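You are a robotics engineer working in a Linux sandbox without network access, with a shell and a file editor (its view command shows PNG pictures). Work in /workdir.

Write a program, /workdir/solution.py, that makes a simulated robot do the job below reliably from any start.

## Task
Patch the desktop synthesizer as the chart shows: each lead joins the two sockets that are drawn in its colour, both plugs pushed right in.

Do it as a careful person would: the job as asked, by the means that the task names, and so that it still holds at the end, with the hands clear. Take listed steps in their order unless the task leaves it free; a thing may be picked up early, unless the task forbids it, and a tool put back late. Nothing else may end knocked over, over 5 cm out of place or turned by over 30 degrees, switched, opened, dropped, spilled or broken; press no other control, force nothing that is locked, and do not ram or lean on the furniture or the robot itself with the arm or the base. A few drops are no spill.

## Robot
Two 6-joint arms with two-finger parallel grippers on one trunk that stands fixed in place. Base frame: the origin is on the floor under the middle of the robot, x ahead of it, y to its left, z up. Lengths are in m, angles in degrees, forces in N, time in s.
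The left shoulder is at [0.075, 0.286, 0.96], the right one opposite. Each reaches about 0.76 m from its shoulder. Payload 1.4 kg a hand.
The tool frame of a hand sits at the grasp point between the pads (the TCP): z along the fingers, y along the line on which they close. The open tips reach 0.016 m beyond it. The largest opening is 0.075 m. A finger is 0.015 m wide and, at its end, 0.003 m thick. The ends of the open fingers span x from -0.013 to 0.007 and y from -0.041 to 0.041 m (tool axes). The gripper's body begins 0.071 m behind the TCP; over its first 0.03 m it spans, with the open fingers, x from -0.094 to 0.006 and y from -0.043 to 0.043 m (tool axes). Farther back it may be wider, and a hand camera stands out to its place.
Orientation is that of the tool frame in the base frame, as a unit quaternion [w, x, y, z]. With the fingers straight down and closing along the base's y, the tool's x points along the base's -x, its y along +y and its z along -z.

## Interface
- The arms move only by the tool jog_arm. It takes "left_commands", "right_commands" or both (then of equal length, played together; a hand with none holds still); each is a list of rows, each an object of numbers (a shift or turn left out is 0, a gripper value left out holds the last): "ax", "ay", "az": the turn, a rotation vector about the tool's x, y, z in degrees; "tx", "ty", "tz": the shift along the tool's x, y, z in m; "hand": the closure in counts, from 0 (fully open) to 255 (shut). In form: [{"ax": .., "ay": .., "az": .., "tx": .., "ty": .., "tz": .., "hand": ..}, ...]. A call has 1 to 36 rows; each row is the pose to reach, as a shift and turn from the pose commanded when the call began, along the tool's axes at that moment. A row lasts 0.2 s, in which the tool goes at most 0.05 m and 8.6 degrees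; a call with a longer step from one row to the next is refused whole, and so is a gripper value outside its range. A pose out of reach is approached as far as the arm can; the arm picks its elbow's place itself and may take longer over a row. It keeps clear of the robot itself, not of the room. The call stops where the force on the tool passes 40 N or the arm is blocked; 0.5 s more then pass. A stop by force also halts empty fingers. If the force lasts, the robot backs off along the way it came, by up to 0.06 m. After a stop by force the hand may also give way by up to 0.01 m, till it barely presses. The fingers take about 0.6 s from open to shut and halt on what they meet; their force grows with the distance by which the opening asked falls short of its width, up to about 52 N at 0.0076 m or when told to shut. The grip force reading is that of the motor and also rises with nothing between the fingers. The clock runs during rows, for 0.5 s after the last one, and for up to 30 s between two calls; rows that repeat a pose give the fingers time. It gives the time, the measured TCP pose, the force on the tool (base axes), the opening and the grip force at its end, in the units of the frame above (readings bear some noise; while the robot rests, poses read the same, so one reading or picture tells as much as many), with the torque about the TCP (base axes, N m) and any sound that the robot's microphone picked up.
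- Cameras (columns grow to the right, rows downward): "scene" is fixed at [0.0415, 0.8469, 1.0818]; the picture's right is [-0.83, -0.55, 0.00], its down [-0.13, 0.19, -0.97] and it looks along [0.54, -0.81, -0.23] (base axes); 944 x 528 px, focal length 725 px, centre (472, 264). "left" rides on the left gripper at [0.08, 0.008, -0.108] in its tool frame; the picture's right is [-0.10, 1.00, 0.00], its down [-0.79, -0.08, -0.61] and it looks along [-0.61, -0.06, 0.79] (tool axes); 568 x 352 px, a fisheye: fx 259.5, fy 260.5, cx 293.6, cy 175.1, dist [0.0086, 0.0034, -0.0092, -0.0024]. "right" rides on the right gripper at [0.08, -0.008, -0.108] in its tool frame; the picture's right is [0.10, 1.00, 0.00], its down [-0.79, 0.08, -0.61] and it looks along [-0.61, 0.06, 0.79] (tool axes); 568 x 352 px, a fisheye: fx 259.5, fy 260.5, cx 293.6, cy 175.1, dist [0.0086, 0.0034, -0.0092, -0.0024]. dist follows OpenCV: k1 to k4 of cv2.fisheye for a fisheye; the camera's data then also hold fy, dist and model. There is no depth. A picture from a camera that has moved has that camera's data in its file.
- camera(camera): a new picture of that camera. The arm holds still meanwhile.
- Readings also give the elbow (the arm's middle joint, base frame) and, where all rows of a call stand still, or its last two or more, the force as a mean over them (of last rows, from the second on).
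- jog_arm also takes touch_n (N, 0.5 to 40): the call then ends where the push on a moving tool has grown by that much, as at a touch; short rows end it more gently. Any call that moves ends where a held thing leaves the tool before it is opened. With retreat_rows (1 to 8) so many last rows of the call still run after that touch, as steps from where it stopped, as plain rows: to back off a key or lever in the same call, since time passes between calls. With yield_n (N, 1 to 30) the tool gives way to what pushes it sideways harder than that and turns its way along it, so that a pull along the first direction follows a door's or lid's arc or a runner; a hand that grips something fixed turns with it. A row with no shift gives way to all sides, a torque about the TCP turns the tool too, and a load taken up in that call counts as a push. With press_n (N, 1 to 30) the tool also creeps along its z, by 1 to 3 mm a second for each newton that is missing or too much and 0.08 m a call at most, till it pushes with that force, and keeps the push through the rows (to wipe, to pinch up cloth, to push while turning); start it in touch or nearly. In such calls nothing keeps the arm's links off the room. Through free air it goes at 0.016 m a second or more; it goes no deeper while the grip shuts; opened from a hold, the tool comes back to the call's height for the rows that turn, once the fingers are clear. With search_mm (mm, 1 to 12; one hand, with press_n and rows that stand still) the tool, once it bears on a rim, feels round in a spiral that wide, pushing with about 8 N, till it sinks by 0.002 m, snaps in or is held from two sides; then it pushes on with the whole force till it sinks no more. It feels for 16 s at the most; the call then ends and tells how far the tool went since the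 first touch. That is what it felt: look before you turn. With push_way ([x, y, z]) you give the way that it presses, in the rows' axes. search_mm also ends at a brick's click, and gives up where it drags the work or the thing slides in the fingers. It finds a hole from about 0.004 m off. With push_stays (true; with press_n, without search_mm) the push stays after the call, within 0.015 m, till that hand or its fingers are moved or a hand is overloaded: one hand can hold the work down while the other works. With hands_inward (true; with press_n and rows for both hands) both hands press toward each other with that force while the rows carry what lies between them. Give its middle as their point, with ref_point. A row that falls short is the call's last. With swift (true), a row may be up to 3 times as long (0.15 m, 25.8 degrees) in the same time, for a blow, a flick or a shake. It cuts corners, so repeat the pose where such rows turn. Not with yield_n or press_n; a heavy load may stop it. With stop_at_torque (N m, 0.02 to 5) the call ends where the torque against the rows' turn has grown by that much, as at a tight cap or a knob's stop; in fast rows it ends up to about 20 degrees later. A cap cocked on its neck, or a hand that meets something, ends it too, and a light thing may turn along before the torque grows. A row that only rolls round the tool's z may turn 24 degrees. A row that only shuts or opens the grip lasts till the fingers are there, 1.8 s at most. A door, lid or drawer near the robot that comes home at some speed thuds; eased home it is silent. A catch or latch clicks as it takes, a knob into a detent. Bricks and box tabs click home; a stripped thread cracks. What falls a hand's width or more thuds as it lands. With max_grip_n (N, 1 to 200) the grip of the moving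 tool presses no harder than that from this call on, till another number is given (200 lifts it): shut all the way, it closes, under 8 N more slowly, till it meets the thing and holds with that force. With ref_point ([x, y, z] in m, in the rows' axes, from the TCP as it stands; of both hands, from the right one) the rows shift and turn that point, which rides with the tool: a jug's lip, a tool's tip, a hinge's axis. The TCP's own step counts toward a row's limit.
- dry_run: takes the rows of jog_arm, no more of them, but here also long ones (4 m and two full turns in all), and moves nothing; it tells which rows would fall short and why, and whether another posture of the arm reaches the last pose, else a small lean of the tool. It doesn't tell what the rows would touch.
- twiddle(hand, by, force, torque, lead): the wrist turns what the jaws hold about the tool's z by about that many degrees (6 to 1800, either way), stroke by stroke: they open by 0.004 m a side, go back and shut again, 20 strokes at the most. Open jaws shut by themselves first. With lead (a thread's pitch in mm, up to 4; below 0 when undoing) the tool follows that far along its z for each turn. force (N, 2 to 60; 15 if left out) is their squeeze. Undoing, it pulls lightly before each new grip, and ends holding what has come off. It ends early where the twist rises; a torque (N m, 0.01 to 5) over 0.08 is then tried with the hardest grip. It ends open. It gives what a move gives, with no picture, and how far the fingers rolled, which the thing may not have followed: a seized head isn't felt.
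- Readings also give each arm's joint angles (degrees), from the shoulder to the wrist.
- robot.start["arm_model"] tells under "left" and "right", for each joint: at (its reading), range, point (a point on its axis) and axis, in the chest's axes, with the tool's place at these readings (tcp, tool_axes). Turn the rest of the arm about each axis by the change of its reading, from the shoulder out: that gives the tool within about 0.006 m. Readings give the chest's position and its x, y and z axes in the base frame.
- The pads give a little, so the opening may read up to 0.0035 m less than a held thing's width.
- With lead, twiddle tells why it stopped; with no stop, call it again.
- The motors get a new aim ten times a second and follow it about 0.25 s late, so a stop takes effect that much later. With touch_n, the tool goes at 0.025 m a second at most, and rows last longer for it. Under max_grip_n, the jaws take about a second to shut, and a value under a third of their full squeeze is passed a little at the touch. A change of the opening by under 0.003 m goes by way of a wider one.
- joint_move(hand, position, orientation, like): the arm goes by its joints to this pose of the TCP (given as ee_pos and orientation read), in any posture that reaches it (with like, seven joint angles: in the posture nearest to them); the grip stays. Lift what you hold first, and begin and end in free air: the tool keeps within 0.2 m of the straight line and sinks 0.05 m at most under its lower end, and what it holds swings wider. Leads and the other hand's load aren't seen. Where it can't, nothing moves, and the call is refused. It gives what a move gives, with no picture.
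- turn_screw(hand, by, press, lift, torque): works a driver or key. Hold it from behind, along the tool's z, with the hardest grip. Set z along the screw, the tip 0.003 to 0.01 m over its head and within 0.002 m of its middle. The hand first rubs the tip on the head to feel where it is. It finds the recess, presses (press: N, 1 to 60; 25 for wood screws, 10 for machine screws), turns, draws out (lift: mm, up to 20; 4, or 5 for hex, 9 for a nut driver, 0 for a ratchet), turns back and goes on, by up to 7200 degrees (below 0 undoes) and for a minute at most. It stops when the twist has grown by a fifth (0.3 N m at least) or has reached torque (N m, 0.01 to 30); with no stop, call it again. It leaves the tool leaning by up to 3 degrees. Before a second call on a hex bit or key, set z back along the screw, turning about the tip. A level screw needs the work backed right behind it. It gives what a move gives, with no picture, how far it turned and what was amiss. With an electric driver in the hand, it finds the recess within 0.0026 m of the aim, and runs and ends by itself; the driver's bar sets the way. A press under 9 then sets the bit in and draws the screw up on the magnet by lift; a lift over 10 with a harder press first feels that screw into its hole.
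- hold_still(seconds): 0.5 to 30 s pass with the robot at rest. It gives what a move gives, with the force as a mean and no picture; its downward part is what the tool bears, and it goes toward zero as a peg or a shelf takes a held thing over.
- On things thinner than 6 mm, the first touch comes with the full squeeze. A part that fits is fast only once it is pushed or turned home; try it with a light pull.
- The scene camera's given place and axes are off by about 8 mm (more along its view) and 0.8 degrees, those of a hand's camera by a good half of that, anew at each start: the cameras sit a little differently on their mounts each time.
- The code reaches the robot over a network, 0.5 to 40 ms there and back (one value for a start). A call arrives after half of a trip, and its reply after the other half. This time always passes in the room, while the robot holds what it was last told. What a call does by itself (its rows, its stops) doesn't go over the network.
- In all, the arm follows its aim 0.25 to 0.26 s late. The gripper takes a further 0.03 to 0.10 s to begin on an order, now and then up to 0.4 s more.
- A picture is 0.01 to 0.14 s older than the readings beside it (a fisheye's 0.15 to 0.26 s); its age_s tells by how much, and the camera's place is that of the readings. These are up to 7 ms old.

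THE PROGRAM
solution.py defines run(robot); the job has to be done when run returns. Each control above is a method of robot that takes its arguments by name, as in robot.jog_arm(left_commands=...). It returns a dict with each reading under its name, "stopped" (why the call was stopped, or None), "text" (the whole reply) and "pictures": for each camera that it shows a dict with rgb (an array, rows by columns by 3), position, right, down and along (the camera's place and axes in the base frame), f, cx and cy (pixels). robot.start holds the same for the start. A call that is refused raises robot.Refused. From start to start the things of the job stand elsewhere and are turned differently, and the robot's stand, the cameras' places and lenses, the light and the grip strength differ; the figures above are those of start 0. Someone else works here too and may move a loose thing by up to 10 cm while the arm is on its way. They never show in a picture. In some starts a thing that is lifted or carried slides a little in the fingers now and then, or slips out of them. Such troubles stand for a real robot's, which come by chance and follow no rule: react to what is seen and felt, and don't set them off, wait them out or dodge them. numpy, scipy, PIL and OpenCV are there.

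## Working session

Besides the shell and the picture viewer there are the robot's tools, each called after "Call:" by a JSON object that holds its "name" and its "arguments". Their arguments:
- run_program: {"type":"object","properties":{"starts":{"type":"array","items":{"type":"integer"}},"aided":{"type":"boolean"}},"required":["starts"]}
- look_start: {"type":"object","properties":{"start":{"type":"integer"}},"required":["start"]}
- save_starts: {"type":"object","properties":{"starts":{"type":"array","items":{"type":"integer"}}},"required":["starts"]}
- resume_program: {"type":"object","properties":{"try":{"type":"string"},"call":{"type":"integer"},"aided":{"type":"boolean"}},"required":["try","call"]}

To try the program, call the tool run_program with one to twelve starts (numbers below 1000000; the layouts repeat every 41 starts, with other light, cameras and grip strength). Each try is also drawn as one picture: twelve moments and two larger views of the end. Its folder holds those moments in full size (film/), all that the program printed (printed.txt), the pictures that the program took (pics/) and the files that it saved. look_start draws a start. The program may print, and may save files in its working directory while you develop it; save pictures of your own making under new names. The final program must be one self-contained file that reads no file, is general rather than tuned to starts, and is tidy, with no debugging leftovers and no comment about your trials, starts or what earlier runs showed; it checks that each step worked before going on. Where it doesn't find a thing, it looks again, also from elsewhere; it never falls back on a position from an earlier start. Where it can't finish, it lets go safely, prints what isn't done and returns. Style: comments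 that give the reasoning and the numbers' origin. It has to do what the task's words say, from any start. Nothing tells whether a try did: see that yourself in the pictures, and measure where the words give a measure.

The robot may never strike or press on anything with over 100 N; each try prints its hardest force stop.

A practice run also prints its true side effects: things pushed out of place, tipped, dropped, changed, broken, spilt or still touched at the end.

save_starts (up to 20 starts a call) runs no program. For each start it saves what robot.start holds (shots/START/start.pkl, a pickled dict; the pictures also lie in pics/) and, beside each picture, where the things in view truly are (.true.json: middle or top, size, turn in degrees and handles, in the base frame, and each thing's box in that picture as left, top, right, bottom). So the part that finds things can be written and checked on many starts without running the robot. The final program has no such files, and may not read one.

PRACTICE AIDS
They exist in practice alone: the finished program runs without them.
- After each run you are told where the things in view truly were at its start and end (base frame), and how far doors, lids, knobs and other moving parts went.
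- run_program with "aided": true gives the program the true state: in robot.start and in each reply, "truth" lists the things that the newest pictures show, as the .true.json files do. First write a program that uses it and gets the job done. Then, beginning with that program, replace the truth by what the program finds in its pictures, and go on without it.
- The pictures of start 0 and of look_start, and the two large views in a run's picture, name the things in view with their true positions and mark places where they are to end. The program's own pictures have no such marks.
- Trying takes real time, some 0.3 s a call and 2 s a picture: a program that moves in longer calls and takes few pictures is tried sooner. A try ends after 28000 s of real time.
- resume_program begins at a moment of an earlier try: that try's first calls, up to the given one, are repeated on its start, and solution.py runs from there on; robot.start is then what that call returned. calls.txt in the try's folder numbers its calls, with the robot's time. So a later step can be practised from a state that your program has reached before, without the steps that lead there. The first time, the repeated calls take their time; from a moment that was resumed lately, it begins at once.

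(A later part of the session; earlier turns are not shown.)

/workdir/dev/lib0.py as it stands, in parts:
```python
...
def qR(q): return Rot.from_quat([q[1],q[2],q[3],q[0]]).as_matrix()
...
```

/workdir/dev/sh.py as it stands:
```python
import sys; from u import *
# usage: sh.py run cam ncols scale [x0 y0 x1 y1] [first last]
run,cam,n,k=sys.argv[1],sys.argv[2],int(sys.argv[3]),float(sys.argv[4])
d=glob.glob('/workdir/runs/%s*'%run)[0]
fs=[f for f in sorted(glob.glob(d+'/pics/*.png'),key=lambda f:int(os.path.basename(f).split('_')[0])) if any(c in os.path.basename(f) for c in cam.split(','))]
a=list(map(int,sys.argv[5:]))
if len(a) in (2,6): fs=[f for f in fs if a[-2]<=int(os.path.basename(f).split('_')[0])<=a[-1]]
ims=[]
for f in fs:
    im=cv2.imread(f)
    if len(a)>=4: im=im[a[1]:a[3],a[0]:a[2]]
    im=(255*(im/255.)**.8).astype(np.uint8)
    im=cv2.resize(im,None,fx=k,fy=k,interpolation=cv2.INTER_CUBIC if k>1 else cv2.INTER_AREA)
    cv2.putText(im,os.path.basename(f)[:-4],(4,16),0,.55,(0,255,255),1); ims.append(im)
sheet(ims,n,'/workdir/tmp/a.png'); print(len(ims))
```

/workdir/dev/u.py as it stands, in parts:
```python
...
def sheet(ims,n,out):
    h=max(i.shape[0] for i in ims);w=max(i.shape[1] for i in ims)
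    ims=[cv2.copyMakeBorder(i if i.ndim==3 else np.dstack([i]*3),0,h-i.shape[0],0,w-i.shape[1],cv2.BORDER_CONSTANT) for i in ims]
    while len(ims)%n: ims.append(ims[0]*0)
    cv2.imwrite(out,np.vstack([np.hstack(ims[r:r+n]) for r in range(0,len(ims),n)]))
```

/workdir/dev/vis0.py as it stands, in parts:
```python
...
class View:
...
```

```bash
cd /workdir/dev; cat > tips.py <<'EOF'
from u import *; from lib0 import *; from vis0 import *
np.set_printoptions(precision=2,suppress=True,linewidth=200)
def fingertip(v,uv):
    "top end of the dark finger near pixel uv: (column of inner edge.., row)"
    K=6; x0,y0=int(uv[0])-24,int(uv[1])-22
    g=cv2.resize(np.exp(v.log[y0:y0+48,x0:x0+48]),None,fx=K,fy=K,interpolation=cv2.INTER_CUBIC)
    lo,hi=np.percentile(g,4),np.percentile(g[:K*30],35)
    if hi<1.9*lo: return None
    n,lab,st,_=cv2.connectedComponentsWithStats((g<(lo+hi)/2).astype(np.uint8))
    c=[i for i in range(1,n) if st[i,1]+st[i,3]==48*K and st[i,1]>0 and st[i,3]>8*K]
    if len(c)!=1: return None
    m=lab==c[0]; top=st[c[0],1]; cols=np.where(m[top+3*K])[0]
    if not 3*K<len(cols)<10*K: return None
    return np.array([x0+(cols.mean()+.5)/K-.5,y0+top/K-.5]),len(cols)/K
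if __name__=='__main__':
  A={'left':[],'right':[]}; ims=[]
  for i in range(44):
    s=pickle.load(open(f'../shots/{i}/start.pkl','rb'))
    for h in A:
        v=View(s['pictures'][h]); p,R=np.array(s[h+'_ee_pos']),qR(s[h+'_orientation'])
        T=[]
        for sg in (-1,1):
            uv=v.px((p+R@[0,sg*.039,.016]-v.C)@v.R); t=fingertip(v,uv); T.append(t)
            if i<6 and h=='left': ims.append(cv2.resize(v.rgb[int(uv[1])-22:int(uv[1])+26,int(uv[0])-24:int(uv[0])+24,::-1],None,fx=4,fy=4,interpolation=cv2.INTER_CUBIC))
        if all(t is not None for t in T):
            f=lambda x:np.ravel([v.px((p+R@[x[0],x[1]+sg*.039,x[2]]-v.C)@v.R)-t[0] for sg,t in zip((-1,1),T)])
            r=least_squares(f,[0,0,.016]); A[h].append(np.r_[r.x*1e3,r.fun[1]-r.fun[3],T[0][1],T[1][1]])
  for h in A: a=np.array(A[h]); print(h,len(a),np.median(a,0),a.std(0))
  sheet(ims,6,'../tmp/a.png')
  out=pickle.load(open('../tmp/cal1.pkl','rb'))
  for h,v,R,C,m,q,L in out[:36]:
    p,R=np.array(L[h+'_ee_pos']),qR(L[h+'_orientation'])
    T=[fingertip(v,v.px((p+R@[0,sg*.039,.016]-v.C)@v.R)) for sg in (-1,1)]
    if all(t is not None for t in T):
        f=lambda x:np.ravel([v.px((p+R@[x[0],x[1]+sg*.039,x[2]]-v.C)@v.R)-t[0] for sg,t in zip((-1,1),T)])
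        print(h,least_squares(f,[0,0,.016]).x*1e3,T[0][0],T[1][0])
  print(R.T@(v.C-p),R.T@v.R)
EOF
python3 tips.py
```

```text
left 26 [ 6.66 -0.46 13.7   0.17  7.    7.  ] [3.11 2.92 4.12 0.88 0.5  0.41]
right 5 [-2.1   0.7  18.33 -8.39  4.67  7.  ] [ 5.71  2.53  6.   17.55  0.45  0.23]
left [-1.64  4.02 16.02] [234.25 161.83] [368.25 151.67]
left [-1.52  3.78 15.91] [234.08 161.5 ] [368.25 152.33]
left [ 0.69  3.41 13.39] [231.23 161.5 ] [368.17 151.67]
left [-1.05  4.14 16.33] [234.25 161.5 ] [368.17 151.83]
left [-1.13  3.67 16.13] [234.17 161.5 ] [368.25 152.  ]
left [-10.49   7.77  29.31] [246.92 161.83] [368.25 151.67]
left [-11.76   8.04  30.  ] [247.92 164.  ] [368.25 151.67]
left [15.66 -2.3  -4.44] [206.33 153.  ] [368.17 151.83]
left [-1.6   3.72 16.24] [234.25 161.5 ] [368.17 151.67]
left [-1.62  3.83 16.15] [234.25 161.5 ] [368.17 151.5 ]
left [-1.95  4.01 16.42] [234.5 160.5] [368.25 151.67]
right [ 5.47 -2.38 15.64] [222.92 139.67] [360.75 149.83]
right [ 7.55 -2.52 13.83] [222.67 140.33] [360.92 150.17]
right [ 7.39 -2.49 14.16] [222.75 140.  ] [360.83 150.  ]
right [ 5.71 -2.36 15.66] [222.92 139.5 ] [361.  150.5]
right [ 5.87 -2.57 15.39] [223.  139.5] [360.83 150.  ]
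right [ 6.83 -2.62 15.1 ] [223.08 139.5 ] [360.92 150.17]
[ 0.08 -0.01 -0.11] [[ 0.1  -0.79 -0.61]
 [ 1.    0.08  0.06]
 [ 0.   -0.61  0.79]]
```

View /workdir/tmp/a.png

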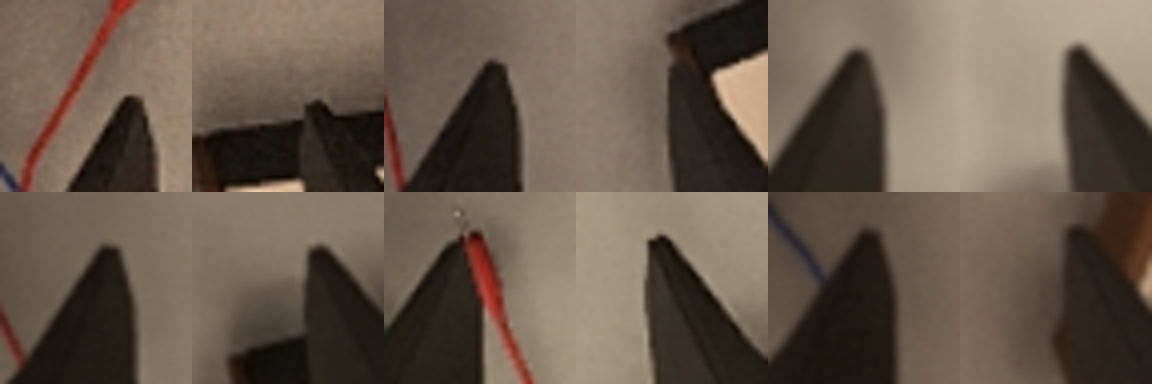

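```bash
cd /workdir; mkdir -p src; cat > src/a_geo.py <<'EOF'
import cv2
import numpy as np

# ---------------------------------------------------------------- geometry

UP = np.array([0.0, 0.0, 1.0])
DEG = np.pi / 180


def unit(v):
    return v / (np.linalg.norm(v, axis=-1, keepdims=True) + 1e-12)


def turn(w):
    """Rotation matrix of a rotation vector (rad)."""
    return cv2.Rodrigues(np.asarray(w, float))[0]


def turn_of(R):
    """Rotation vector (rad) of a rotation matrix."""
    v = np.array([R[2, 1] - R[1, 2], R[0, 2] - R[2, 0], R[1, 0] - R[0, 1]]) / 2
    s, c = np.linalg.norm(v), (np.trace(R) - 1) / 2
    if s < 1e-6 and c < 0:
        return cv2.Rodrigues(R)[0].ravel()
    return v * (np.arctan2(s, c) / s if s > 1e-12 else 1)


def frame(columns):
    """The rotation nearest to three rounded axes."""
    u, _, v = np.linalg.svd(np.array(columns, float).T)
    return u @ v


def quat_frame(q):
    q = unit(np.array(q, float))
    return turn(unit(q[1:]) * 2 * np.arctan2(np.linalg.norm(q[1:]), q[0]))


def heading(a):
    return np.array([np.cos(a), np.sin(a), 0.0])


def azimuth(v):
    return np.arctan2(v[1], v[0])


def wrap(a):
    return (a + np.pi) % (2 * np.pi) - np.pi


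def flat(v):
    return v * np.array([1.0, 1.0, 0.0])


def hand_frame(side, lean=0.0):
    """Fingers down, the camera toward azimuth `side`. With lean > 0 the fingers point away
    from the camera's side, which lowers the camera."""
    x = heading(side)
    return np.array([x, np.cross(-UP, x), -UP]).T @ turn([0, -lean, 0])


def sample(image, uv, fill=np.nan):
    """Image values at sub-pixel places (..., 2); `fill` outside the picture."""
    places = np.clip(uv, -99, 9999).astype(np.float32).reshape(-1, uv.shape[-2], 2)
    parts = [cv2.remap(image, places[i:i + 30000], None, cv2.INTER_LINEAR, borderValue=(fill,) * 4)
             for i in range(0, len(places), 30000)]
    return np.concatenate(parts).reshape(uv.shape[:-1] + image.shape[2:])


def peaks(rows):
    """Sub-sample place of each row's maximum, and its value."""
    rows = np.nan_to_num(rows, nan=-9.0)
    i, r = np.clip(rows.argmax(1), 1, rows.shape[1] - 2), np.arange(len(rows))
    a, b, c = rows[r, i - 1], rows[r, i], rows[r, i + 1]
    return i + np.clip(0.5 * (a - c) / np.minimum(a - 2 * b + c, -1e-6), -1, 1), b


def robust_fit(residuals, x, prior_info, scales):
    """Gauss-Newton with a prior at x = 0; residuals beyond the (shrinking) scale lose their
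    weight. Returns x and its information matrix."""
    for scale in scales:
        r = residuals(x)
        J = np.stack([(residuals(x + 1e-5 * e) - r) / 1e-5 for e in np.eye(len(x))], 1)
        w = 1 / (scale * (1 + (r / scale) ** 2)) ** 2
        info = J.T @ (J * w[:, None]) + prior_info
        x = x - np.linalg.solve(info, J.T @ (w * r) + prior_info @ x)
    return x, info


class View:
    """A picture with its lens and its camera's pose (axes R as columns, place C)."""

    def __init__(self, picture):
        self.rgb = np.asarray(picture["rgb"])
        self.f = np.array([picture["f"], picture.get("fy", picture["f"])])
        self.c = np.array([picture["cx"], picture["cy"]])
        self.dist = picture["dist"] if picture.get("model") == "fisheye" else None
        self.R = frame([picture["right"], picture["down"], picture["along"]])
        self.C = np.array(picture["position"], float)
        # The offset of 12 keeps the grain of black parts from looking like contrast.
        self.grey = cv2.cvtColor(self.rgb, cv2.COLOR_RGB2GRAY).astype(np.float32) + 12
        self.log = np.log(self.grey)

    def _bend(self, angle):
        k, t = self.dist, np.minimum(angle * angle, 1.8)
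        return 1 + t * (k[0] + t * (k[1] + t * (k[2] + t * k[3])))

    def pixel(self, points, R=None, C=None):
        X = (points - (self.C if C is None else C)) @ (self.R if R is None else R)
        if self.dist is None:
            return self.c + self.f * X[..., :2] / np.maximum(X[..., 2:], 1e-3)
        r = np.hypot(X[..., 0], X[..., 1]) + 1e-12
        angle = np.arctan2(r, X[..., 2])
        return self.c + self.f * X[..., :2] * (angle * self._bend(angle) / r)[..., None]

    def ray(self, uv):
        m = (np.asarray(uv, float) - self.c) / self.f
        if self.dist is None:
            return unit(np.concatenate([m, np.ones_like(m[..., :1])], -1)) @ self.R.T
        angle = bent = np.linalg.norm(m, axis=-1, keepdims=True)
        for _ in range(4):
            angle = bent / self._bend(angle)
        return np.concatenate([unit(m) * np.sin(angle), np.cos(angle)], -1) @ self.R.T

    def on_level(self, uv, z):
        d = self.ray(uv)
        return self.C + d * ((z - self.C[2]) / np.minimum(d[..., 2:], -1e-3))


def ground_grid(centre, reach, cell):
    """Points of a level square round `centre`; columns run along x, rows along y."""
    steps = np.arange(-round(reach / cell), round(reach / cell) + 1) * cell
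    x, y = np.meshgrid(steps, steps)
    return centre + np.stack([x, y, 0 * x], -1)
EOF
cat > src/b_panel.py <<'EOF'


# ---------------------------------------------------------------- the synthesizer's panel
# Panel frame: origin in the middle of its face, x to the player's right, y to the back.
# The figures are the instrument's own, measured on rectified pictures of it.

CASE = np.array([0.168, 0.085])      # half length and half depth, wooden cheeks included
CASE_HEIGHT = 0.040
FACE_X = 0.159                       # where the cream face meets the cheeks
BAND_X, BAND_Y = 0.1532, (-0.0178, 0.0347)    # the dark stripe behind the outputs
SOCKETS = np.array([[(i - 3.5) * 0.037, y, 0.0005] for y in (0.007, -0.049) for i in range(8)])


def panel_edges():
    """Points on the panel's printed edges, each with its normal toward the bright side."""
    lines = [((-0.145, BAND_Y[0]), (0.145, BAND_Y[0]), (0, -1), 30),
             ((-0.145, BAND_Y[1]), (0.145, BAND_Y[1]), (0, 1), 30),
             ((-0.150, -CASE[1]), (0.150, -CASE[1]), (0, 1), 20)]
    for s in (-1, 1):
        lines += [((s * BAND_X, -0.012), (s * BAND_X, 0.030), (s, 0), 6),
                  ((s * FACE_X, -0.078), (s * FACE_X, 0.075), (-s, 0), 12)]
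    points = np.vstack([np.linspace((*a, 0), (*b, 0), n) for a, b, _, n in lines])
    normals = np.vstack([np.tile((*normal, 0.0), (n, 1)) for _, _, normal, n in lines])
    return points, normals


EDGE_POINTS, EDGE_NORMALS = panel_edges()


class Panel:
    """Where the synthesizer stands."""

    def __init__(self, centre, yaw):
        self.centre, self.yaw, self.R = np.array(centre, float), yaw, turn(UP * yaw)
        self.table = self.centre[2] - CASE_HEIGHT

    def world(self, local):
        return self.centre + np.asarray(local) @ self.R.T

    def local(self, world):
        return (world - self.centre) @ self.R

    def gap(self, world):
        """Level distance of points from the case; negative above it."""
        d = np.abs(self.local(world)[..., :2]) - CASE
        return np.linalg.norm(np.maximum(d, 0), axis=-1) + np.minimum(d.max(-1), 0)


def search_panel(view, near, reach, yaws):
    """Coarse search: the view, laid flat at the panel's height, is correlated with the
    pattern of cream face, dark stripe and dark surround. Returns (score, Panel)."""
    cell, size = 0.004, 0.2
    grid = ground_grid(near, reach + size, cell)
    seen = sample(cv2.GaussianBlur(view.log, (0, 0), 1.2), view.pixel(grid))
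    seen = np.where(np.isnan(seen), np.nanmedian(view.log), seen).astype(np.float32)
    best = (-1.0, None)
    for yaw in yaws:
        x, y, _ = np.moveaxis(ground_grid(np.zeros(3), size, cell) @ turn(UP * yaw), -1, 0)
        face = (abs(x) < FACE_X) & (abs(y) < CASE[1])
        band = (abs(x) < BAND_X) & (y > BAND_Y[0]) & (y < BAND_Y[1])
        knobs = (x > -0.065) & (x < 0.14) & (y > 0.055)
        used = (abs(x) < CASE[0] + 0.002) & (y < CASE[1]) & (y > -CASE[1] - 0.008) & ~knobs
        score = cv2.matchTemplate(seen, (face & ~band).astype(np.float32), cv2.TM_CCOEFF_NORMED,
                                  mask=used.astype(np.float32))
        score = np.nan_to_num(score, nan=-1, posinf=-1, neginf=-1)
        score[score > 1] = -1
        r, c = np.unravel_index(score.argmax(), score.shape)
        if score[r, c] > best[0]:
            half = round(size / cell)
            best = (float(score[r, c]), Panel(grid[r + half, c + half], yaw))
    return best


def find_edges(view, pixel, reach):
    """The strongest dark-to-bright step within `reach` px of each expected edge point."""
    at = pixel(EDGE_POINTS)
    along = unit(pixel(EDGE_POINTS + np.cross(EDGE_NORMALS, UP) * 1e-3) - at)
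    normal = along[:, ::-1] * [1, -1]
    normal *= np.sign(((pixel(EDGE_POINTS + EDGE_NORMALS * 1e-3) - at) * normal).sum(1))[:, None]
    steps = np.arange(-reach - 3, reach + 3.1, 0.5)
    strips = (at[:, None, None] + normal[:, None, None] * steps[:, None]
              + along[:, None, None] * np.arange(-2, 3)[:, None, None])
    profile = sample(view.grey, strips).mean(1)
    steps = steps[3:-3]
    place, _ = peaks((profile[:, 6:] - profile[:, :-6]) * (1 - 0.3 * (steps / (reach + 3)) ** 2))
    ratio = (profile[:, 6:] / profile[:, :-6])[np.arange(len(at)), np.round(place).astype(int)]
    found = np.flatnonzero(np.nan_to_num(ratio) > 1.35)
    return found, (at + normal * (steps[0] + place / 2)[:, None])[found], normal[found]


def find_holes(view, pixel, reach):
    """Open sockets: a 4 mm spot that is darker than its nut nearly all the way round."""
    ring = np.array([heading(a) for a in np.arange(12) * np.pi / 6])
    steps = np.arange(-reach, reach + 0.1, 0.5)
    shifts = np.stack(np.meshgrid(steps, steps), -1)[:, :, None]
    found, places = [], []
    for k, hole in enumerate(SOCKETS):
        inner = sample(view.log, shifts + pixel(hole + np.vstack([ring[::2] * 0.0012, 0 * UP]))).mean(-1)
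        outer = sample(view.log, shifts + pixel(hole + ring * 0.0035))
        score = np.nan_to_num(outer.mean(-1) - inner)
        at = np.unravel_index(score.argmax(), score.shape)
        inside = 0 < min(at) and max(at) < len(steps) - 1
        if inside and score[at] > 0.15 and np.sort(outer[at])[1] - inner[at] > 0.08:
            found.append(k)
            place = peaks(np.array([score[at[0]], score[:, at[1]]]))[0]
            places.append(pixel(hole) + place / 2 - reach)
    return np.array(found, int), np.reshape(places, (-1, 2))


def track_panel(view, panel, prior_cov, reaches):
    """Fits the camera's pose to the panel's edges and holes. Returns the correction (turn
    about the camera, shift; world axes), its information, and the numbers of edge points
    and of holes that agree with it."""
    def projection(x):
        R, C = turn(x[:3]) @ view.R, view.C + x[3:]
        return lambda local: view.pixel(panel.world(local), R, C)

    def residuals(x):
        pixel = projection(x)
        return np.r_[((pixel(EDGE_POINTS[edges]) - edge_at) * normals).sum(1),
                     (pixel(SOCKETS[holes]) - hole_at).ravel()]

    x, prior_info = np.zeros(6), np.linalg.inv(prior_cov)
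    holes, hole_at = np.zeros(0, int), np.zeros((0, 2))
    for reach in reaches:
        edges, edge_at, normals = find_edges(view, projection(x), reach)
        if reach <= 5:
            holes, hole_at = find_holes(view, projection(x), reach)
        x, info = robust_fit(residuals, x, prior_info, [max(0.6, reach / k) for k in (1.5, 2.5, 4, 6)])
    fits = np.abs(residuals(x)) < 0.8
    return x, info, int(fits[:len(edges)].sum()), int(fits[len(edges):].reshape(-1, 2).all(1).sum())
EOF
cat > src/c_arm.py <<'EOF'


# ---------------------------------------------------------------- an arm

OPEN = 0.075
FINGER_CORNER = np.array([[0.0065, -0.039, 0.015], [0.0065, 0.039, 0.015]])   # open tips, as seen
# A joint trails its command by about this much (friction over stiffness), shoulder to wrist.
PLAY = np.array([0.33, 0.58, 0.45, 0.36, 0.42, 0.42]) * DEG
# Calibration state: steady joint offsets, backlash, camera mount (turn, shift), base shift.
OFFSETS, BACKLASH, MOUNT_TURN, MOUNT_SHIFT, BASE = (slice(*s) for s in
                                                    ((0, 6), (6, 12), (12, 15), (15, 18), (18, 21)))
BACKLASH_SIGMA = 0.25 * DEG


class Trouble(Exception):
    """A step did not work out; the caller looks again and tries anew."""


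class Arm:
    """One arm with its hand camera.

    The readings come from the motors and are off by degrees, so every picture that shows the
    panel updates a Kalman filter of the joints' offsets and the camera's mount. All poses
    that this class takes and gives are true ones, in the frame in which the panel was found."""

    def __init__(self, robot, name):
        self.robot, self.name = robot, name
        start = robot.start
        model = start["arm_model"][name]
        chest, axes = np.array(start["chest position"]), frame(start["chest axes"])
        self.moving = [i for i, (low, high) in enumerate(model["range"]) if high > low]
        self.q0 = np.array(model["at"])[self.moving] * DEG
        self.limits = np.array(model["range"])[self.moving] * DEG
        self.points = np.array(model["point"])[self.moving] @ axes.T + chest
        self.axes = unit(np.array(model["axis"])[self.moving] @ axes.T)
        self.p0, self.R0 = axes @ model["tcp"] + chest, axes @ frame(model["tool_axes"])
        self.x = np.zeros(21)
        self.cov = np.diag(np.r_[[2 * DEG] * 6, [BACKLASH_SIGMA] * 6, [0.5 * DEG] * 3,
                                 [0.004] * 3, [0.012] * 3] ** 2)
        self.q = self.q0
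        self.take(start)
        self.aim = self.q.copy()          # the joint angles last commanded
        camera = View(start["pictures"][name])
        p, R = self.forward(self.q)[:2]
        self.mount = R.T @ camera.R, R.T @ (camera.C - p)

    # -- kinematics

    def forward(self, q):
        """TCP place and frame at joint angles q, with the joints' axes and points."""
        R, t, axes, points = np.eye(3), np.zeros(3), [], []
        for axis, point, angle in zip(self.axes, self.points, q - self.q0):
            axes.append(R @ axis)
            points.append(R @ point + t)
            R = R @ turn(axis * angle)
            t = points[-1] - R @ point
        return R @ self.p0 + t, R @ self.R0, np.array(axes), np.array(points)

    def inverse(self, p, R, q):
        for _ in range(30):
            p1, R1, axes, points = self.forward(q)
            error = np.r_[p - p1, turn_of(R @ R1.T)]
            if np.abs(error).max() < 1e-5:
                return q
            J = np.vstack([np.cross(axes, p1 - points).T, axes.T])
            step = np.linalg.solve(J.T @ J + 1e-6 * np.eye(6), J.T @ error)
            q = q + step * min(1, 0.5 / np.abs(step).max())
        return None

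    def pose(self, q=None):
        p, R = self.forward((self.q if q is None else q) + self.x[OFFSETS] + self.x[BACKLASH])[:2]
        return p + self.x[BASE], R

    def joints_for(self, p, R, margin=3 * DEG, near=None):
        """The readings at which the hand truly has this pose, or None if out of reach."""
        if near is None:      # an elbow-up posture that faces the place
            swing = azimuth(p - self.points[0])
            roll = wrap(azimuth(R[:, 0] - R[:, 2] * R[2, 0]) - swing - np.pi)
            near = np.array([swing * self.axes[0, 2], 0.7, 1.4, 0.9, np.pi / 2,
                             np.clip(roll * np.sign(self.axes[5, 2]), -2, 2)])
        offset = self.x[OFFSETS] + self.x[BACKLASH]
        q = self.inverse(p - self.x[BASE], R, near + offset)
        if q is None:
            return None
        q = q - offset
        # Under 20 degrees the elbow is so straight that small moves swing it widely.
        inside = (q > self.limits[:, 0] + margin).all() and (q < self.limits[:, 1] - margin).all()
        return q if inside and q[2] > 20 * DEG else None

    # -- readings and calibration

    def take(self, reply):
        name = self.name
        angles = np.array(reply[name + "_joint angles"])[self.moving] * DEG
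        q = self.inverse(np.array(reply[name + "_ee_pos"]), quat_frame(reply[name + "_orientation"]), angles)
        q = angles if q is None else q
        # What is known of a joint's backlash fades as the joint travels.
        keep = np.ones(21)
        keep[BACKLASH] = np.exp(-np.abs(q - self.q) / (4 * DEG))
        self.x, self.cov = self.x * keep, self.cov * np.outer(keep, keep)
        self.cov += np.diag((1 - keep ** 2) * BACKLASH_SIGMA ** 2)
        self.q, self.opening = q, reply[name + "_opening"]
        self.force = np.array(reply[name + "_force"])

    def place_camera(self, view):
        """Sets the view's pose from the calibration; returns its Jacobian in the state."""
        p, R, axes, points = self.forward(self.q + self.x[OFFSETS] + self.x[BACKLASH])
        C = p + R @ (self.mount[1] + self.x[MOUNT_SHIFT])
        view.R, view.C = R @ turn(self.x[MOUNT_TURN]) @ self.mount[0], C + self.x[BASE]
        view.hand = p + self.x[BASE], R
        H = np.zeros((6, 21))
        H[:, OFFSETS] = H[:, BACKLASH] = np.vstack([axes.T, np.cross(axes, C - points).T])
        H[:3, MOUNT_TURN], H[3:, MOUNT_SHIFT], H[3:, BASE] = R, R, np.eye(3)
        return H

    def register(self, view, panel, reaches=(9, 4, 2.5), guess=None):
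        """Calibrates on the panel if the view shows enough of it."""
        H = self.place_camera(view)
        cov = H @ self.cov @ H.T
        first = np.zeros(6)
        if guess is not None:     # begin where the coarse search saw the panel
            first = np.r_[UP * wrap(panel.yaw - guess.yaw), panel.world(guess.local(view.C)) - view.C]
            view.R, view.C = turn(first[:3]) @ view.R, view.C + first[3:]
        x, info, view.edges, view.holes = track_panel(view, panel, cov, reaches)
        view.registered = view.edges >= 25 and view.edges + 4 * view.holes >= 50
        if view.registered:
            gain = self.cov @ H.T @ np.linalg.inv(cov)
            self.x = self.x + gain @ (x + first)
            self.cov = self.cov - gain @ (cov - np.linalg.inv(info)) @ gain.T
        self.place_camera(view)
        return view.registered

    def picture(self):
        view = View(self.robot.camera(camera=self.name)["pictures"][self.name])
        view.registered = False
        self.place_camera(view)
        return view

    def register_fingers(self, views):
        """Calibrates the mount on the open fingertips. They stay dark in every view while the
        background changes, so the brightest of the views shows them cleanly."""
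        view, bright = views[0], np.max([v.grey for v in views], 0)

        def expected(x):
            R, C = turn(x[MOUNT_TURN]) @ self.mount[0], self.mount[1] + x[MOUNT_SHIFT]
            return view.pixel(FINGER_CORNER, R, C).ravel()

        seen = [finger_corner(bright, uv) for uv in expected(self.x).reshape(2, 2)]
        if any(s is None for s in seen):
            return False
        H = np.stack([(expected(self.x + 1e-5 * e) - expected(self.x)) / 1e-5 for e in np.eye(21)], 1)
        error, spread = np.ravel(seen) - expected(self.x), H @ self.cov @ H.T + 0.5 ** 2 * np.eye(4)
        if error @ np.linalg.solve(spread, error) > 40:
            return False
        gain = self.cov @ H.T @ np.linalg.inv(spread)
        self.x, self.cov = self.x + gain @ error, self.cov - gain @ H @ self.cov
        return True

    # -- motion

    def play(self, path, opening=None, **options):
        """Commands a list of joint readings as rows; long steps are split to fit a row."""
        rows, last = [], self.aim
        for q in path:
            (p0, R0), (p1, R1) = self.forward(last)[:2], self.forward(q)[:2]
            n = int(max(np.linalg.norm(p1 - p0) / 0.036, np.linalg.norm(turn_of(R0.T @ R1)) / (6.5 * DEG),
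                        np.abs(q - last).max() / (8 * DEG))) + 1
            rows += list(np.linspace(last, q, n + 1)[1:])
            last = q
        for first in range(0, len(rows), 36):
            p0, R0 = self.forward(self.aim)[:2]
            commands = []
            for q in rows[first:first + 36]:
                p, R = self.forward(q)[:2]
                values = np.r_[(p - p0) @ R0, turn_of(R0.T @ R) / DEG].tolist()
                commands.append(dict(zip(("tx", "ty", "tz", "ax", "ay", "az"), values)))
                if opening is not None:
                    commands[-1]["hand"] = int(round(255 * (1 - opening / OPEN)))
            reply = self.robot.jog_arm(**{self.name + "_commands": commands}, **options)
            self.take(reply)
            self.aim = q
            if reply["stopped"] or "out of reach" in reply["text"]:
                self.aim = self.q.copy()
                raise Trouble("the %s arm was stopped: %s" % (self.name, reply["stopped"] or "out of reach"))
        return reply

    def lead(self, q, before):
        """The command that makes the joints come to rest at q when they come from `before`."""
        return q + PLAY * np.clip((q - before) / (0.15 * DEG), -1, 1)

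    def settle_aim(self):
        """In free air the command cannot lie much farther from the joints than their play;
        this mends the record of it after calls that shift the command on their own."""
        self.aim = self.q + np.clip(self.aim - self.q, -1.5 * PLAY, 1.5 * PLAY)

    def line(self, p, R, step=0.02, start=None):
        """Joint readings along the straight way to a pose, or None if part is out of reach."""
        q = self.q if start is None else start
        p0, R0 = self.pose(q)
        w = turn_of(R @ R0.T)
        n = int(max(np.linalg.norm(p - p0) / step, np.linalg.norm(w) / (6 * DEG) * min(1, 0.02 / step))) + 1
        path = []
        for a in np.arange(1, n + 1) / n:
            q = self.joints_for(p0 + a * (p - p0), turn(a * w) @ R0, 1.2 * DEG, q)
            if q is None:
                return None
            path.append(q)
        return path

    def follow(self, path, opening=None, free=True, **options):
        rows = [self.lead(q, before) for before, q in zip([self.q] + path, path)]
        self.play(rows + rows[-1:] * (2 if len(rows) > 2 else 1), opening, **options)
        if free:
            self.settle_aim()

    def move(self, p, R=None, opening=None, step=0.02, free=True, **options):
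        """Straight to a pose."""
        path = self.line(p, self.pose()[1] if R is None else R, step)
        if path is None:
            raise Trouble("the %s arm cannot reach %s" % (self.name, np.round(p, 3)))
        self.follow(path, opening, free, **options)

    def swing(self, p, R, opening=None):
        """To a pose by the joints, for long ways in free air."""
        q = self.joints_for(p, R)
        if q is None:
            raise Trouble("the %s arm cannot reach %s" % (self.name, np.round(p, 3)))
        self.follow([self.q + (q - self.q) * a for a in (0.04, 0.96, 1)], opening)

    def grip(self, opening, force=200):
        self.play([self.aim] * 2, opening, max_grip_n=force)


def finger_corner(grey, uv):
    """The top end of a dark finger within some 20 px of uv, or None."""
    zoom, x0, y0 = 6, int(uv[0]) - 24, int(uv[1]) - 22
    patch = cv2.resize(grey[y0:y0 + 48, x0:x0 + 48], None, fx=zoom, fy=zoom, interpolation=cv2.INTER_CUBIC)
    dark, bright = np.percentile(patch, 4), np.percentile(patch[:30 * zoom], 35)
    _, labels, stats, _ = cv2.connectedComponentsWithStats((patch < (dark + bright) / 2).astype(np.uint8))
    top, height = stats[:, cv2.CC_STAT_TOP], stats[:, cv2.CC_STAT_HEIGHT]
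    fingers = 1 + np.flatnonzero(((top + height == len(patch)) & (top > 0) & (height > 6 * zoom))[1:])
    if bright < 1.6 * dark or len(fingers) != 1:
        return None
    columns = np.flatnonzero(labels[top[fingers[0]] + 3 * zoom] == fingers[0])
    if not 3 * zoom < len(columns) < 11 * zoom:
        return None
    return np.array([x0 + (columns.mean() + 0.5) / zoom - 0.5, y0 + top[fingers[0]] / zoom - 0.5])
EOF
cat > dev/t_panel.py <<'EOF'
import sys,pickle,json,time,glob
for f in sorted(glob.glob('/workdir/src/[a-c]_*.py')): exec(open(f).read())
np.set_printoptions(precision=2,suppress=True,linewidth=200)
E=[]
for i in range(44):
    s=pickle.load(open(f'../shots/{i}/start.pkl','rb')); v=View(s['pictures']['scene']); t=time.time()
    sc,P=search_panel(v,np.array([.5,.25,.78]),.35,np.arange(-180,180,6)*DEG)
    x,info,ne,nh=track_panel(v,P,np.diag([1*DEG]*2+[3*DEG]+[.015]*3)**2,(16,8,4,2.5))
    R=turn(x[:3]); c=v.C+R.T@(P.centre-v.C-x[3:])
    T=[t for c_ in ('scene','left','right') for t in json.load(open(f'../shots/{i}/pics/000_{c_}.true.json'))['things'] if 'synth' in t['name']]
    if T: E.append(np.r_[(c-T[0]['centre'])*1e3,(P.yaw-x[2])/DEG-T[0]['yaw'],x[:2]/DEG,sc,ne,nh,time.time()-t])
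E=np.array(E); print(E.mean(0),E.std(0),E.min(0),E.max(0),sep='\n')
EOF
cd dev; python3 t_panel.py
```

```text
[ -9.58 -10.31  17.45  12.41   0.15   0.01   0.78 109.14  14.17   0.67]
[43.62 62.01  7.56 44.63  0.53  0.46  0.04 14.56  4.04  0.07]
[-241.37 -403.6     2.97   -0.99   -1.28   -0.89    0.67   55.      0.      0.57]
[ 19.38  16.88  33.08 181.02   1.14   1.27   0.88 116.    16.     0.83]
```

```bash
cd /workdir/dev; cat >> t_panel.py <<'EOF'
print(E[E[:,7]<100]); g=E[E[:,7]>=100]; print(g.mean(0),g.std(0))
EOF
python3 t_panel.py | tail -8
```

```text
[ -9.58 -10.31  17.45  12.41   0.15   0.01   0.78 109.14  14.17   0.61]
[43.62 62.01  7.56 44.63  0.53  0.46  0.04 14.56  4.04  0.09]
[-241.37 -403.6     2.97   -0.99   -1.28   -0.89    0.67   55.      0.      0.54]
[ 19.38  16.88  33.08 181.02   1.14   1.27   0.88 116.    16.     0.97]
[[-106.66  -14.56   15.28  179.16    1.14   -0.73    0.69   55.      0.      0.57]
 [-104.39   -3.55    4.32  181.02    0.21   -0.66    0.72   60.      0.      0.54]
 [-241.37 -403.6    23.91  158.93    0.08   -0.46    0.67   59.      0.      0.71]]
[  1.29  -0.29  17.68   0.05   0.13   0.06   0.79 113.08  15.26   0.61] [8.99 8.52 7.47 0.54 0.52 0.44 0.04 3.35 0.98 0.09]
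```

```bash
cd /workdir; cat > dev/build.sh <<'EOF'
#!/bin/bash
# build.sh [experiment.py]: src parts (+ development harness) -> solution.py
cd /workdir
if [ -z "$1" ]; then cat src/[a-z]_*.py > solution.py; else cat src/[a-z]_*.py dev/harness.py "$@" > solution.py; fi
python3 -c "import ast;ast.parse(open('solution.py').read())"
EOF
chmod +x dev/build.sh
cat > dev/harness.py <<'EOF'


# ======== development harness
import pickle, traceback, time, copyreg
np.set_printoptions(precision=2, suppress=True, linewidth=200)
class Spy:
    Refused = Exception
    def __init__(s, robot):
        s._r = robot; s.start = robot.start; s.n = 0; s.truth = robot.start.get('truth'); s.Refused = robot.Refused; s.pics = 2; s.last = {}
    def __getattr__(s, k):
        if k.startswith('_'): raise AttributeError(k)
        def f(**kw):
            r = getattr(s._r, k)(**kw); s.n += 1; s.last.update(r)
            if r.get('truth'): s.truth = r['truth']
            for l in r['text'].split('\n'):
                if not l.startswith(('t:', 'left_', 'right_', 'chest', 'taken', 'left joints', 'right joints')): print('   |#%d' % s.n, l[:300])
            return r
        return f
    def __reduce__(s): return (dict, ())
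def things(spy, name):
    T = spy.truth; T = T['things'] if isinstance(T, dict) else T
    return [t for t in T if name in t['name']]
def run(robot):
    spy = Spy(robot)
    try: experiment(spy)
    except Exception: print(traceback.format_exc()[-900:])
    print('calls', spy.n); print(' ' * 2500)
EOF
cat > dev/x1.py <<'EOF'
def setup(robot):
    v=View(robot.start['pictures']['scene'])
    sc,P=search_panel(v,np.array([.5,.25,.78]),.35,np.arange(-140,-40,5)*DEG)
    x,info,ne,nh=track_panel(v,P,np.diag([1*DEG]*2+[3*DEG]+[.015]*3)**2,(16,8,4,2.5))
    P=Panel(v.C+turn(x[:3]).T@(P.centre-v.C-x[3:]),P.yaw-x[2])
    L=Arm(robot,'left'); R=Arm(robot,'right'); views=[]
    for k,(lx,ly,h,da,lean) in enumerate([(.03,-.04,.13,0,15),(.12,-.03,.10,55,20),(.17,-.12,.07,0,5),(-.08,-.03,.10,-55,20),(0,-.05,.06,0,25)]):
        p=P.world([lx,ly,h]); L.swing(p,hand_frame(P.yaw-np.pi/2+da*DEG,lean*DEG))
        v=L.picture(); views.append(v)
        if k==0:
            sc,g=search_panel(v,P.centre,.08,P.yaw+np.arange(-12,13,3)*DEG); L.register(v,P,(20,10,4,2.5),g)
        else: L.register(v,P,(16,8,4,2.5))
        print(v.edges,v.holes,L.x[OFFSETS]/DEG,L.x[15:]*1e3,(L.pose()[0]-p)*1e3)
    print(L.register_fingers(views),L.x[OFFSETS]/DEG,L.x[12:15]/DEG,L.x[15:]*1e3)
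    return P,L,R
def experiment(robot):
    sy=things(robot,'synth')[0]; TP=Panel([*sy['centre'][:2],.78],sy['yaw']*DEG)
    P,L,R=setup(robot)
    W=lambda c:P.world(TP.local(np.array(c)))
    def tr(tag=''):
        v=L.picture(); L.register(v,P); p,Rm=L.pose()
        for t in things(robot,'red patch plug'):
            if np.linalg.norm(W(t['centre'])-p)<.05: print(robot.n,tag,'plug in tool',(W(t['centre'])-p)@Rm*1e3,'tilt',t['tilt'],'lean %.1f'%(np.arcsin(-Rm[2,0])/DEG),'local',P.local(p)*1e3,v.edges,v.holes,L.force,L.opening)
    c=W([.3466,-.0142,.7455]); Rm=hand_frame(142*DEG); G=np.array([-.001,0,.0105])
    L.swing(c+[0,0,.10],Rm,.03); L.move(c+[0,0,.03],Rm); tr()
    L.move(c-Rm@G+[0,0,.004],Rm); tr()
    L.play([L.aim]*5,press_n=3); tr('pressed'); L.aim=L.q.copy()
    L.grip(0); tr()
    L.move(c+[0,0,.08],Rm); tr()
    Rm=hand_frame(P.yaw+np.pi,20*DEG)
    def at(d,z): L.move(P.world([CASE[0]+d,-.05,-.022+z])-Rm@G,Rm,free=False)
    at(.05,.06); at(.04,.01); tr()
    L.grip(0,6); tr()
    for d,z in [(.03,.01),(.024,.014),(.018,.021),(.012,.025),(.006,.027),(0,.028)]:
        at(d,z); tr(str(d))
    L.grip(0); tr()
    at(.02,.03); at(.02,.1); tr(); robot.camera(camera='scene')
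    L.move(P.world(SOCKETS[6]+[0,0,.055]),hand_frame(P.yaw-np.pi/2,20*DEG)); tr(); robot.camera(camera='scene')
    pickle.dump((P.__dict__,{k:v for k,v in L.__dict__.items() if k!='robot'}),open('state.pkl','wb'))
EOF
dev/build.sh dev/x1.py
```

```text
(no output)
```

Call:
{"name": "run_program", "arguments": {"starts": [0], "aided": true}}

```text
start 0: the program ran to its end; ended at 46 s after 47 calls; force stops 0; side effects: pat red a is still touched; picture: runs/009_start0/film.png
truly, at the start (base frame, m): red patch lead middle [0.496, -0.104, 0.743]; red patch plug middle [0.345, -0.013, 0.745], turned -125.0 degrees; red patch plug middle [0.665, -0.151, 0.745], turned 89.0 degrees; blue patch lead middle [0.485, -0.085, 0.745]; blue patch plug middle [0.321, -0.154, 0.745], turned 115.0 degrees; blue patch plug middle [0.655, -0.034, 0.745], turned 106.0 degrees; green patch lead middle [0.49, -0.198, 0.743]; green patch plug middle [0.312, -0.195, 0.745], turned -86.0 degrees; green patch plug middle [0.668, -0.2, 0.745], turned 92.0 degrees; yellow patch lead middle [0.495, -0.235, 0.743]; yellow patch plug middle [0.317, -0.235, 0.745], turned -84.0 degrees; yellow patch plug middle [0.673, -0.235, 0.745], turned 95.0 degrees; purple patch lead middle [0.495, -0.26, 0.743]; purple patch plug middle [0.317, -0.26, 0.745], turned -84.0 degrees; purple patch plug middle [0.673, -0.26, 0.745], turned 95.0 degrees; desktop synthesizer middle [0.49, 0.303, 0.767], turned -86.0 degrees
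truly, at the end (base frame, m): red patch lead middle [0.584, 0.105, 0.791]; red patch plug middle [0.503, 0.211, 0.825], turned 5.0 degrees; red patch plug middle [0.592, -0.06, 0.746], turned 178.0 degrees; blue patch lead middle [0.486, -0.074, 0.746]; blue patch plug middle [0.326, -0.151, 0.745], turned 115.0 degrees; blue patch plug middle [0.655, -0.027, 0.746], turned 94.0 degrees; green patch lead middle [0.49, -0.198, 0.743]; green patch plug middle [0.312, -0.195, 0.745], turned -86.0 degrees; green patch plug middle [0.668, -0.2, 0.745], turned 92.0 degrees; yellow patch lead middle [0.495, -0.235, 0.743]; yellow patch plug middle [0.317, -0.235, 0.745], turned -84.0 degrees; yellow patch plug middle [0.673, -0.235, 0.745], turned 95.0 degrees; purple patch lead middle [0.495, -0.26, 0.743]; purple patch plug middle [0.317, -0.26, 0.745], turned -84.0 degrees; purple patch plug middle [0.673, -0.26, 0.745], turned 95.0 degrees; desktop synthesizer middle [0.49, 0.303, 0.767], turned -86.0 degrees
```

```bash
cd /workdir; cut -c1-200 runs/009_start0/printed.txt; cd dev; python3 sh.py 009 left 8 1.3 210 50 380 300 16 200
```

```text
116 16 [-0.39  0.92  0.06  0.4   0.2   1.43] [-0.82 -0.74  0.05  7.86 -5.99  1.36] [ 3.02 -2.19 -6.12]
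101 13 [-0.85  1.27 -0.42  0.4   0.53  1.25] [ 4.7  -3.83 -1.38 11.71 -5.73  1.68] [7.36 4.43 1.42]
103 13 [-0.41  0.15  0.55  0.66  0.71  1.68] [ 5.8  -2.75 -2.4  18.31 -2.82 -2.56] [ 0.18  4.46 -3.5 ]
95 14 [-0.32  0.11  0.44  0.81  0.92  1.77] [ 6.18 -2.38 -2.31 18.81 -2.57 -2.92] [ 0.29 -0.13 -0.63]
114 16 [-0.2  -0.02  0.44  0.97  0.88  1.91] [ 6.11 -2.57 -2.86 19.33 -1.35 -4.49] [-0.89  0.74 -1.51]
True [-0.23 -0.3   0.65  1.    0.92  1.74] [ 0.4   0.28 -0.18] [ 7.44 -3.36 -1.54 20.88 -1.26 -3.56]
13  plug in tool [ 4.21 -1.21 31.81] tilt 90 lean 0.4 local [ 306.9  -162.95   -3.15] 19 0 [ 1.  -0.6  1.8] 0.0303
15  plug in tool [ 1.49  0.82 15.2 ] tilt 90 lean 0.3 local [ 306.69 -166.23  -19.79] 0 0 [0.5 0.4 1.4] 0.0303
17 pressed plug in tool [ 1.    0.56 12.91] tilt 90 lean 0.3 local [ 306.17 -166.4   -22.08] 0 0 [-1.3  1.3  5. ] 0.0303
19  plug in tool [ 0.53  4.18 11.94] tilt 91 lean 0.4 local [ 309.42 -169.19  -22.02] 0 0 [-2.2  1.6  3.6] 0.01
21  plug in tool [ 0.16  2.16 12.52] tilt 92 lean -1.2 local [ 303.96 -168.66   29.51] 28 2 [ 0.  -0.4 -1.9] 0.01
24  plug in tool [3.49 3.36 9.83] tilt 72 lean 19.9 local [202.16 -50.55  -0.56] 31 0 [ 0.1 -0.1  0.7] 0.01
26  plug in tool [ 3.61  3.44 10.09] tilt 72 lean 20.0 local [202.15 -50.65  -1.29] 31 0 [ 0.5 -1.6  0.8] 0.0105
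28 0.03 plug in tool [ 4.24  2.35 10.66] tilt 72 lean 19.7 local [193.57 -49.89  -3.52] 33 0 [ 3.6 -1.3 -1.3] 0.0105
30 0.024 plug in tool [ 3.46  3.12 10.84] tilt 71 lean 20.8 local [192.45 -51.65   0.38] 33 1 [ 2.3 -2.4 -1.5] 0.0105
32 0.018 plug in tool [ 2.78  2.79 11.67] tilt 70 lean 21.3 local [191.39 -51.38   6.87] 33 0 [ 3.1 -3.9 -1.7] 0.0105
34 0.012 plug in tool [ 2.48  1.9  11.82] tilt 68 lean 22.5 local [189.75 -51.4   10.87] 33 0 [ 3.1 -4.7 -2.3] 0.0107
36 0.006 plug in tool [ 1.62  2.22 11.91] tilt 63 lean 23.2 local [187.76 -51.68  14.57] 33 1 [ 1.1 -5.2 -0.5] 0.0107
38 0 plug in tool [ 1.23  2.58 12.18] tilt 59 lean 24.1 local [186.1  -51.89  16.61] 33 0 [ 1.2 -5.4 -1. ] 0.0107
40  plug in tool [ 1.21  2.36 12.29] tilt 58 lean 24.2 local [186.03 -51.69  16.7 ] 33 0 [ 2.2 -7.2 -2.4] 0.01
43  plug in tool [ 3.59  2.06 12.49] tilt 64 lean 19.4 local [180.28 -50.76  84.98] 28 2 [ 2.2 -1.  -1.4] 0.0099
46  plug in tool [ 1.38  0.12 10.95] tilt 63 lean 19.8 local [92.84  4.14 55.77] 91 15 [-3.9  0.8 -0.5] 0.01
calls 47
                                                                                                                                                                                                        
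16
```

View /workdir/tmp/a.png

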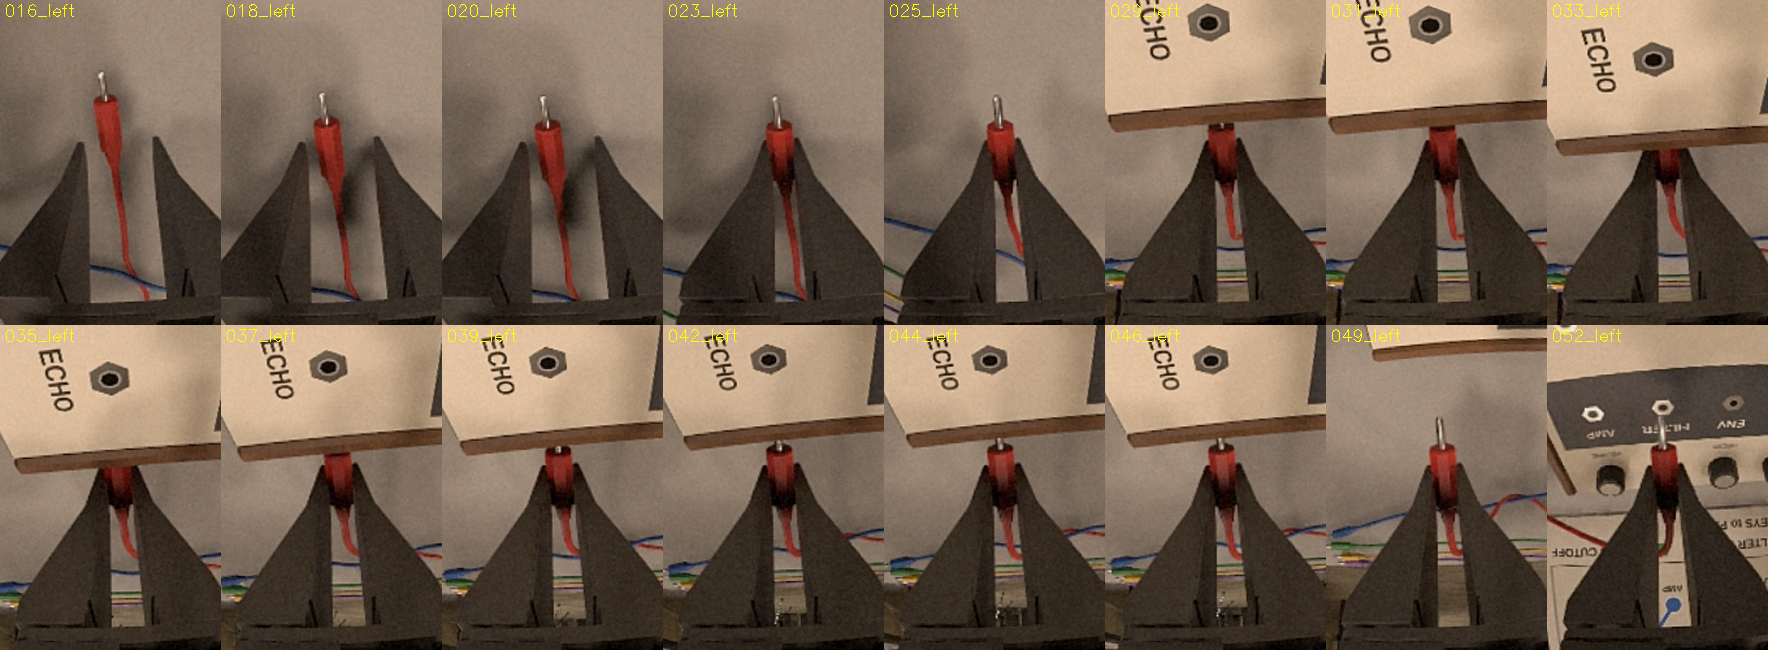

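```bash
cd /workdir; python3 - <<'EOF'
s=open('dev/x1.py').read()
open('dev/xs.py','w').write(s[:s.index('def experiment')])
EOF
cat > dev/x2.py <<'EOF'
def experiment(robot):
    sy=things(robot,'synth')[0]; TP=Panel([*sy['centre'][:2],.78],sy['yaw']*DEG)
    P,L,R=setup(robot)
    W=lambda c:P.world(TP.local(np.array(c)))
    def tr(tag=''):
        v=L.picture(); L.register(v,P); p,Rm=L.pose()
        for t in things(robot,'red patch plug'):
            if np.linalg.norm(W(t['centre'])-p)<.05: print(robot.n,tag,'in tool',((W(t['centre'])-p)@Rm*1e3).round(1),'tilt',t['tilt'],'lean %.1f'%(np.arcsin(-Rm[2,0])/DEG),'local',(P.local(p+Rm@G)*1e3).round(1),L.force,L.opening,robot.last['left_finger_force'])
    c=W([.3466,-.0142,.7455]); Rm=hand_frame(142*DEG,-20*DEG); G=np.array([-.003,0,.0095])
    L.swing(c+[0,0,.10],Rm,.03); L.move(c+[0,0,.03],Rm); tr()
    L.move(c-Rm@G+[0,0,.004],Rm); tr()
    L.play([L.aim]*5,press_n=2,push_way=(-UP@Rm).tolist()); tr('pressed'); L.aim=L.q.copy()
    L.grip(0,3); tr()
    L.move(c+[0,0,.08],Rm); tr()
    Rm=hand_frame(P.yaw+np.pi,25*DEG)
    def at(d,z): L.move(P.world([CASE[0]+d,-.05,-.024+z])-Rm@G,Rm,free=False)
    at(.05,.06); at(.035,.02); tr()
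    for d,z in [(.022,.02),(.016,.023),(.010,.026),(.004,.028),(-.002,.030),(-.006,.032)]:
        at(d,z); tr(str(d))
    L.grip(0); tr()
    at(.02,.032); at(.02,.1); tr()
    L.move(P.world(SOCKETS[6]+[0,0,.06]),hand_frame(P.yaw-np.pi/2,25*DEG)); tr(); robot.camera(camera='scene')
    pickle.dump((P.__dict__,{k:v for k,v in L.__dict__.items() if k!='robot'}),open('state.pkl','wb'))
EOF
dev/build.sh dev/xs.py dev/x2.py
```

```text
(no output)
```

Call:
{"name": "run_program", "arguments": {"starts": [0], "aided": true}}

```text
start 0: the program ran to its end; ended at 16 s after 10 calls; force stops 0; side effects: none; picture: runs/010_start0/film.png
truly, at the start (base frame, m): red patch lead middle [0.496, -0.104, 0.743]; red patch plug middle [0.345, -0.013, 0.745], turned -125.0 degrees; red patch plug middle [0.665, -0.151, 0.745], turned 89.0 degrees; blue patch lead middle [0.485, -0.085, 0.745]; blue patch plug middle [0.321, -0.154, 0.745], turned 115.0 degrees; blue patch plug middle [0.655, -0.034, 0.745], turned 106.0 degrees; green patch lead middle [0.49, -0.198, 0.743]; green patch plug middle [0.312, -0.195, 0.745], turned -86.0 degrees; green patch plug middle [0.668, -0.2, 0.745], turned 92.0 degrees; yellow patch lead middle [0.495, -0.235, 0.743]; yellow patch plug middle [0.317, -0.235, 0.745], turned -84.0 degrees; yellow patch plug middle [0.673, -0.235, 0.745], turned 95.0 degrees; purple patch lead middle [0.495, -0.26, 0.743]; purple patch plug middle [0.317, -0.26, 0.745], turned -84.0 degrees; purple patch plug middle [0.673, -0.26, 0.745], turned 95.0 degrees; desktop synthesizer middle [0.49, 0.303, 0.767], turned -86.0 degrees
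truly, at the end (base frame, m): red patch lead middle [0.496, -0.104, 0.743]; red patch plug middle [0.345, -0.013, 0.745], turned -125.0 degrees; red patch plug middle [0.665, -0.151, 0.745], turned 89.0 degrees; blue patch lead middle [0.485, -0.085, 0.745]; blue patch plug middle [0.321, -0.154, 0.745], turned 115.0 degrees; blue patch plug middle [0.655, -0.034, 0.745], turned 106.0 degrees; green patch lead middle [0.49, -0.198, 0.743]; green patch plug middle [0.312, -0.195, 0.745], turned -86.0 degrees; green patch plug middle [0.668, -0.2, 0.745], turned 92.0 degrees; yellow patch lead middle [0.495, -0.235, 0.743]; yellow patch plug middle [0.317, -0.235, 0.745], turned -84.0 degrees; yellow patch plug middle [0.673, -0.235, 0.745], turned 95.0 degrees; purple patch lead middle [0.495, -0.26, 0.743]; purple patch plug middle [0.317, -0.26, 0.745], turned -84.0 degrees; purple patch plug middle [0.673, -0.26, 0.745], turned 95.0 degrees; desktop synthesizer middle [0.49, 0.303, 0.767], turned -86.0 degrees
```

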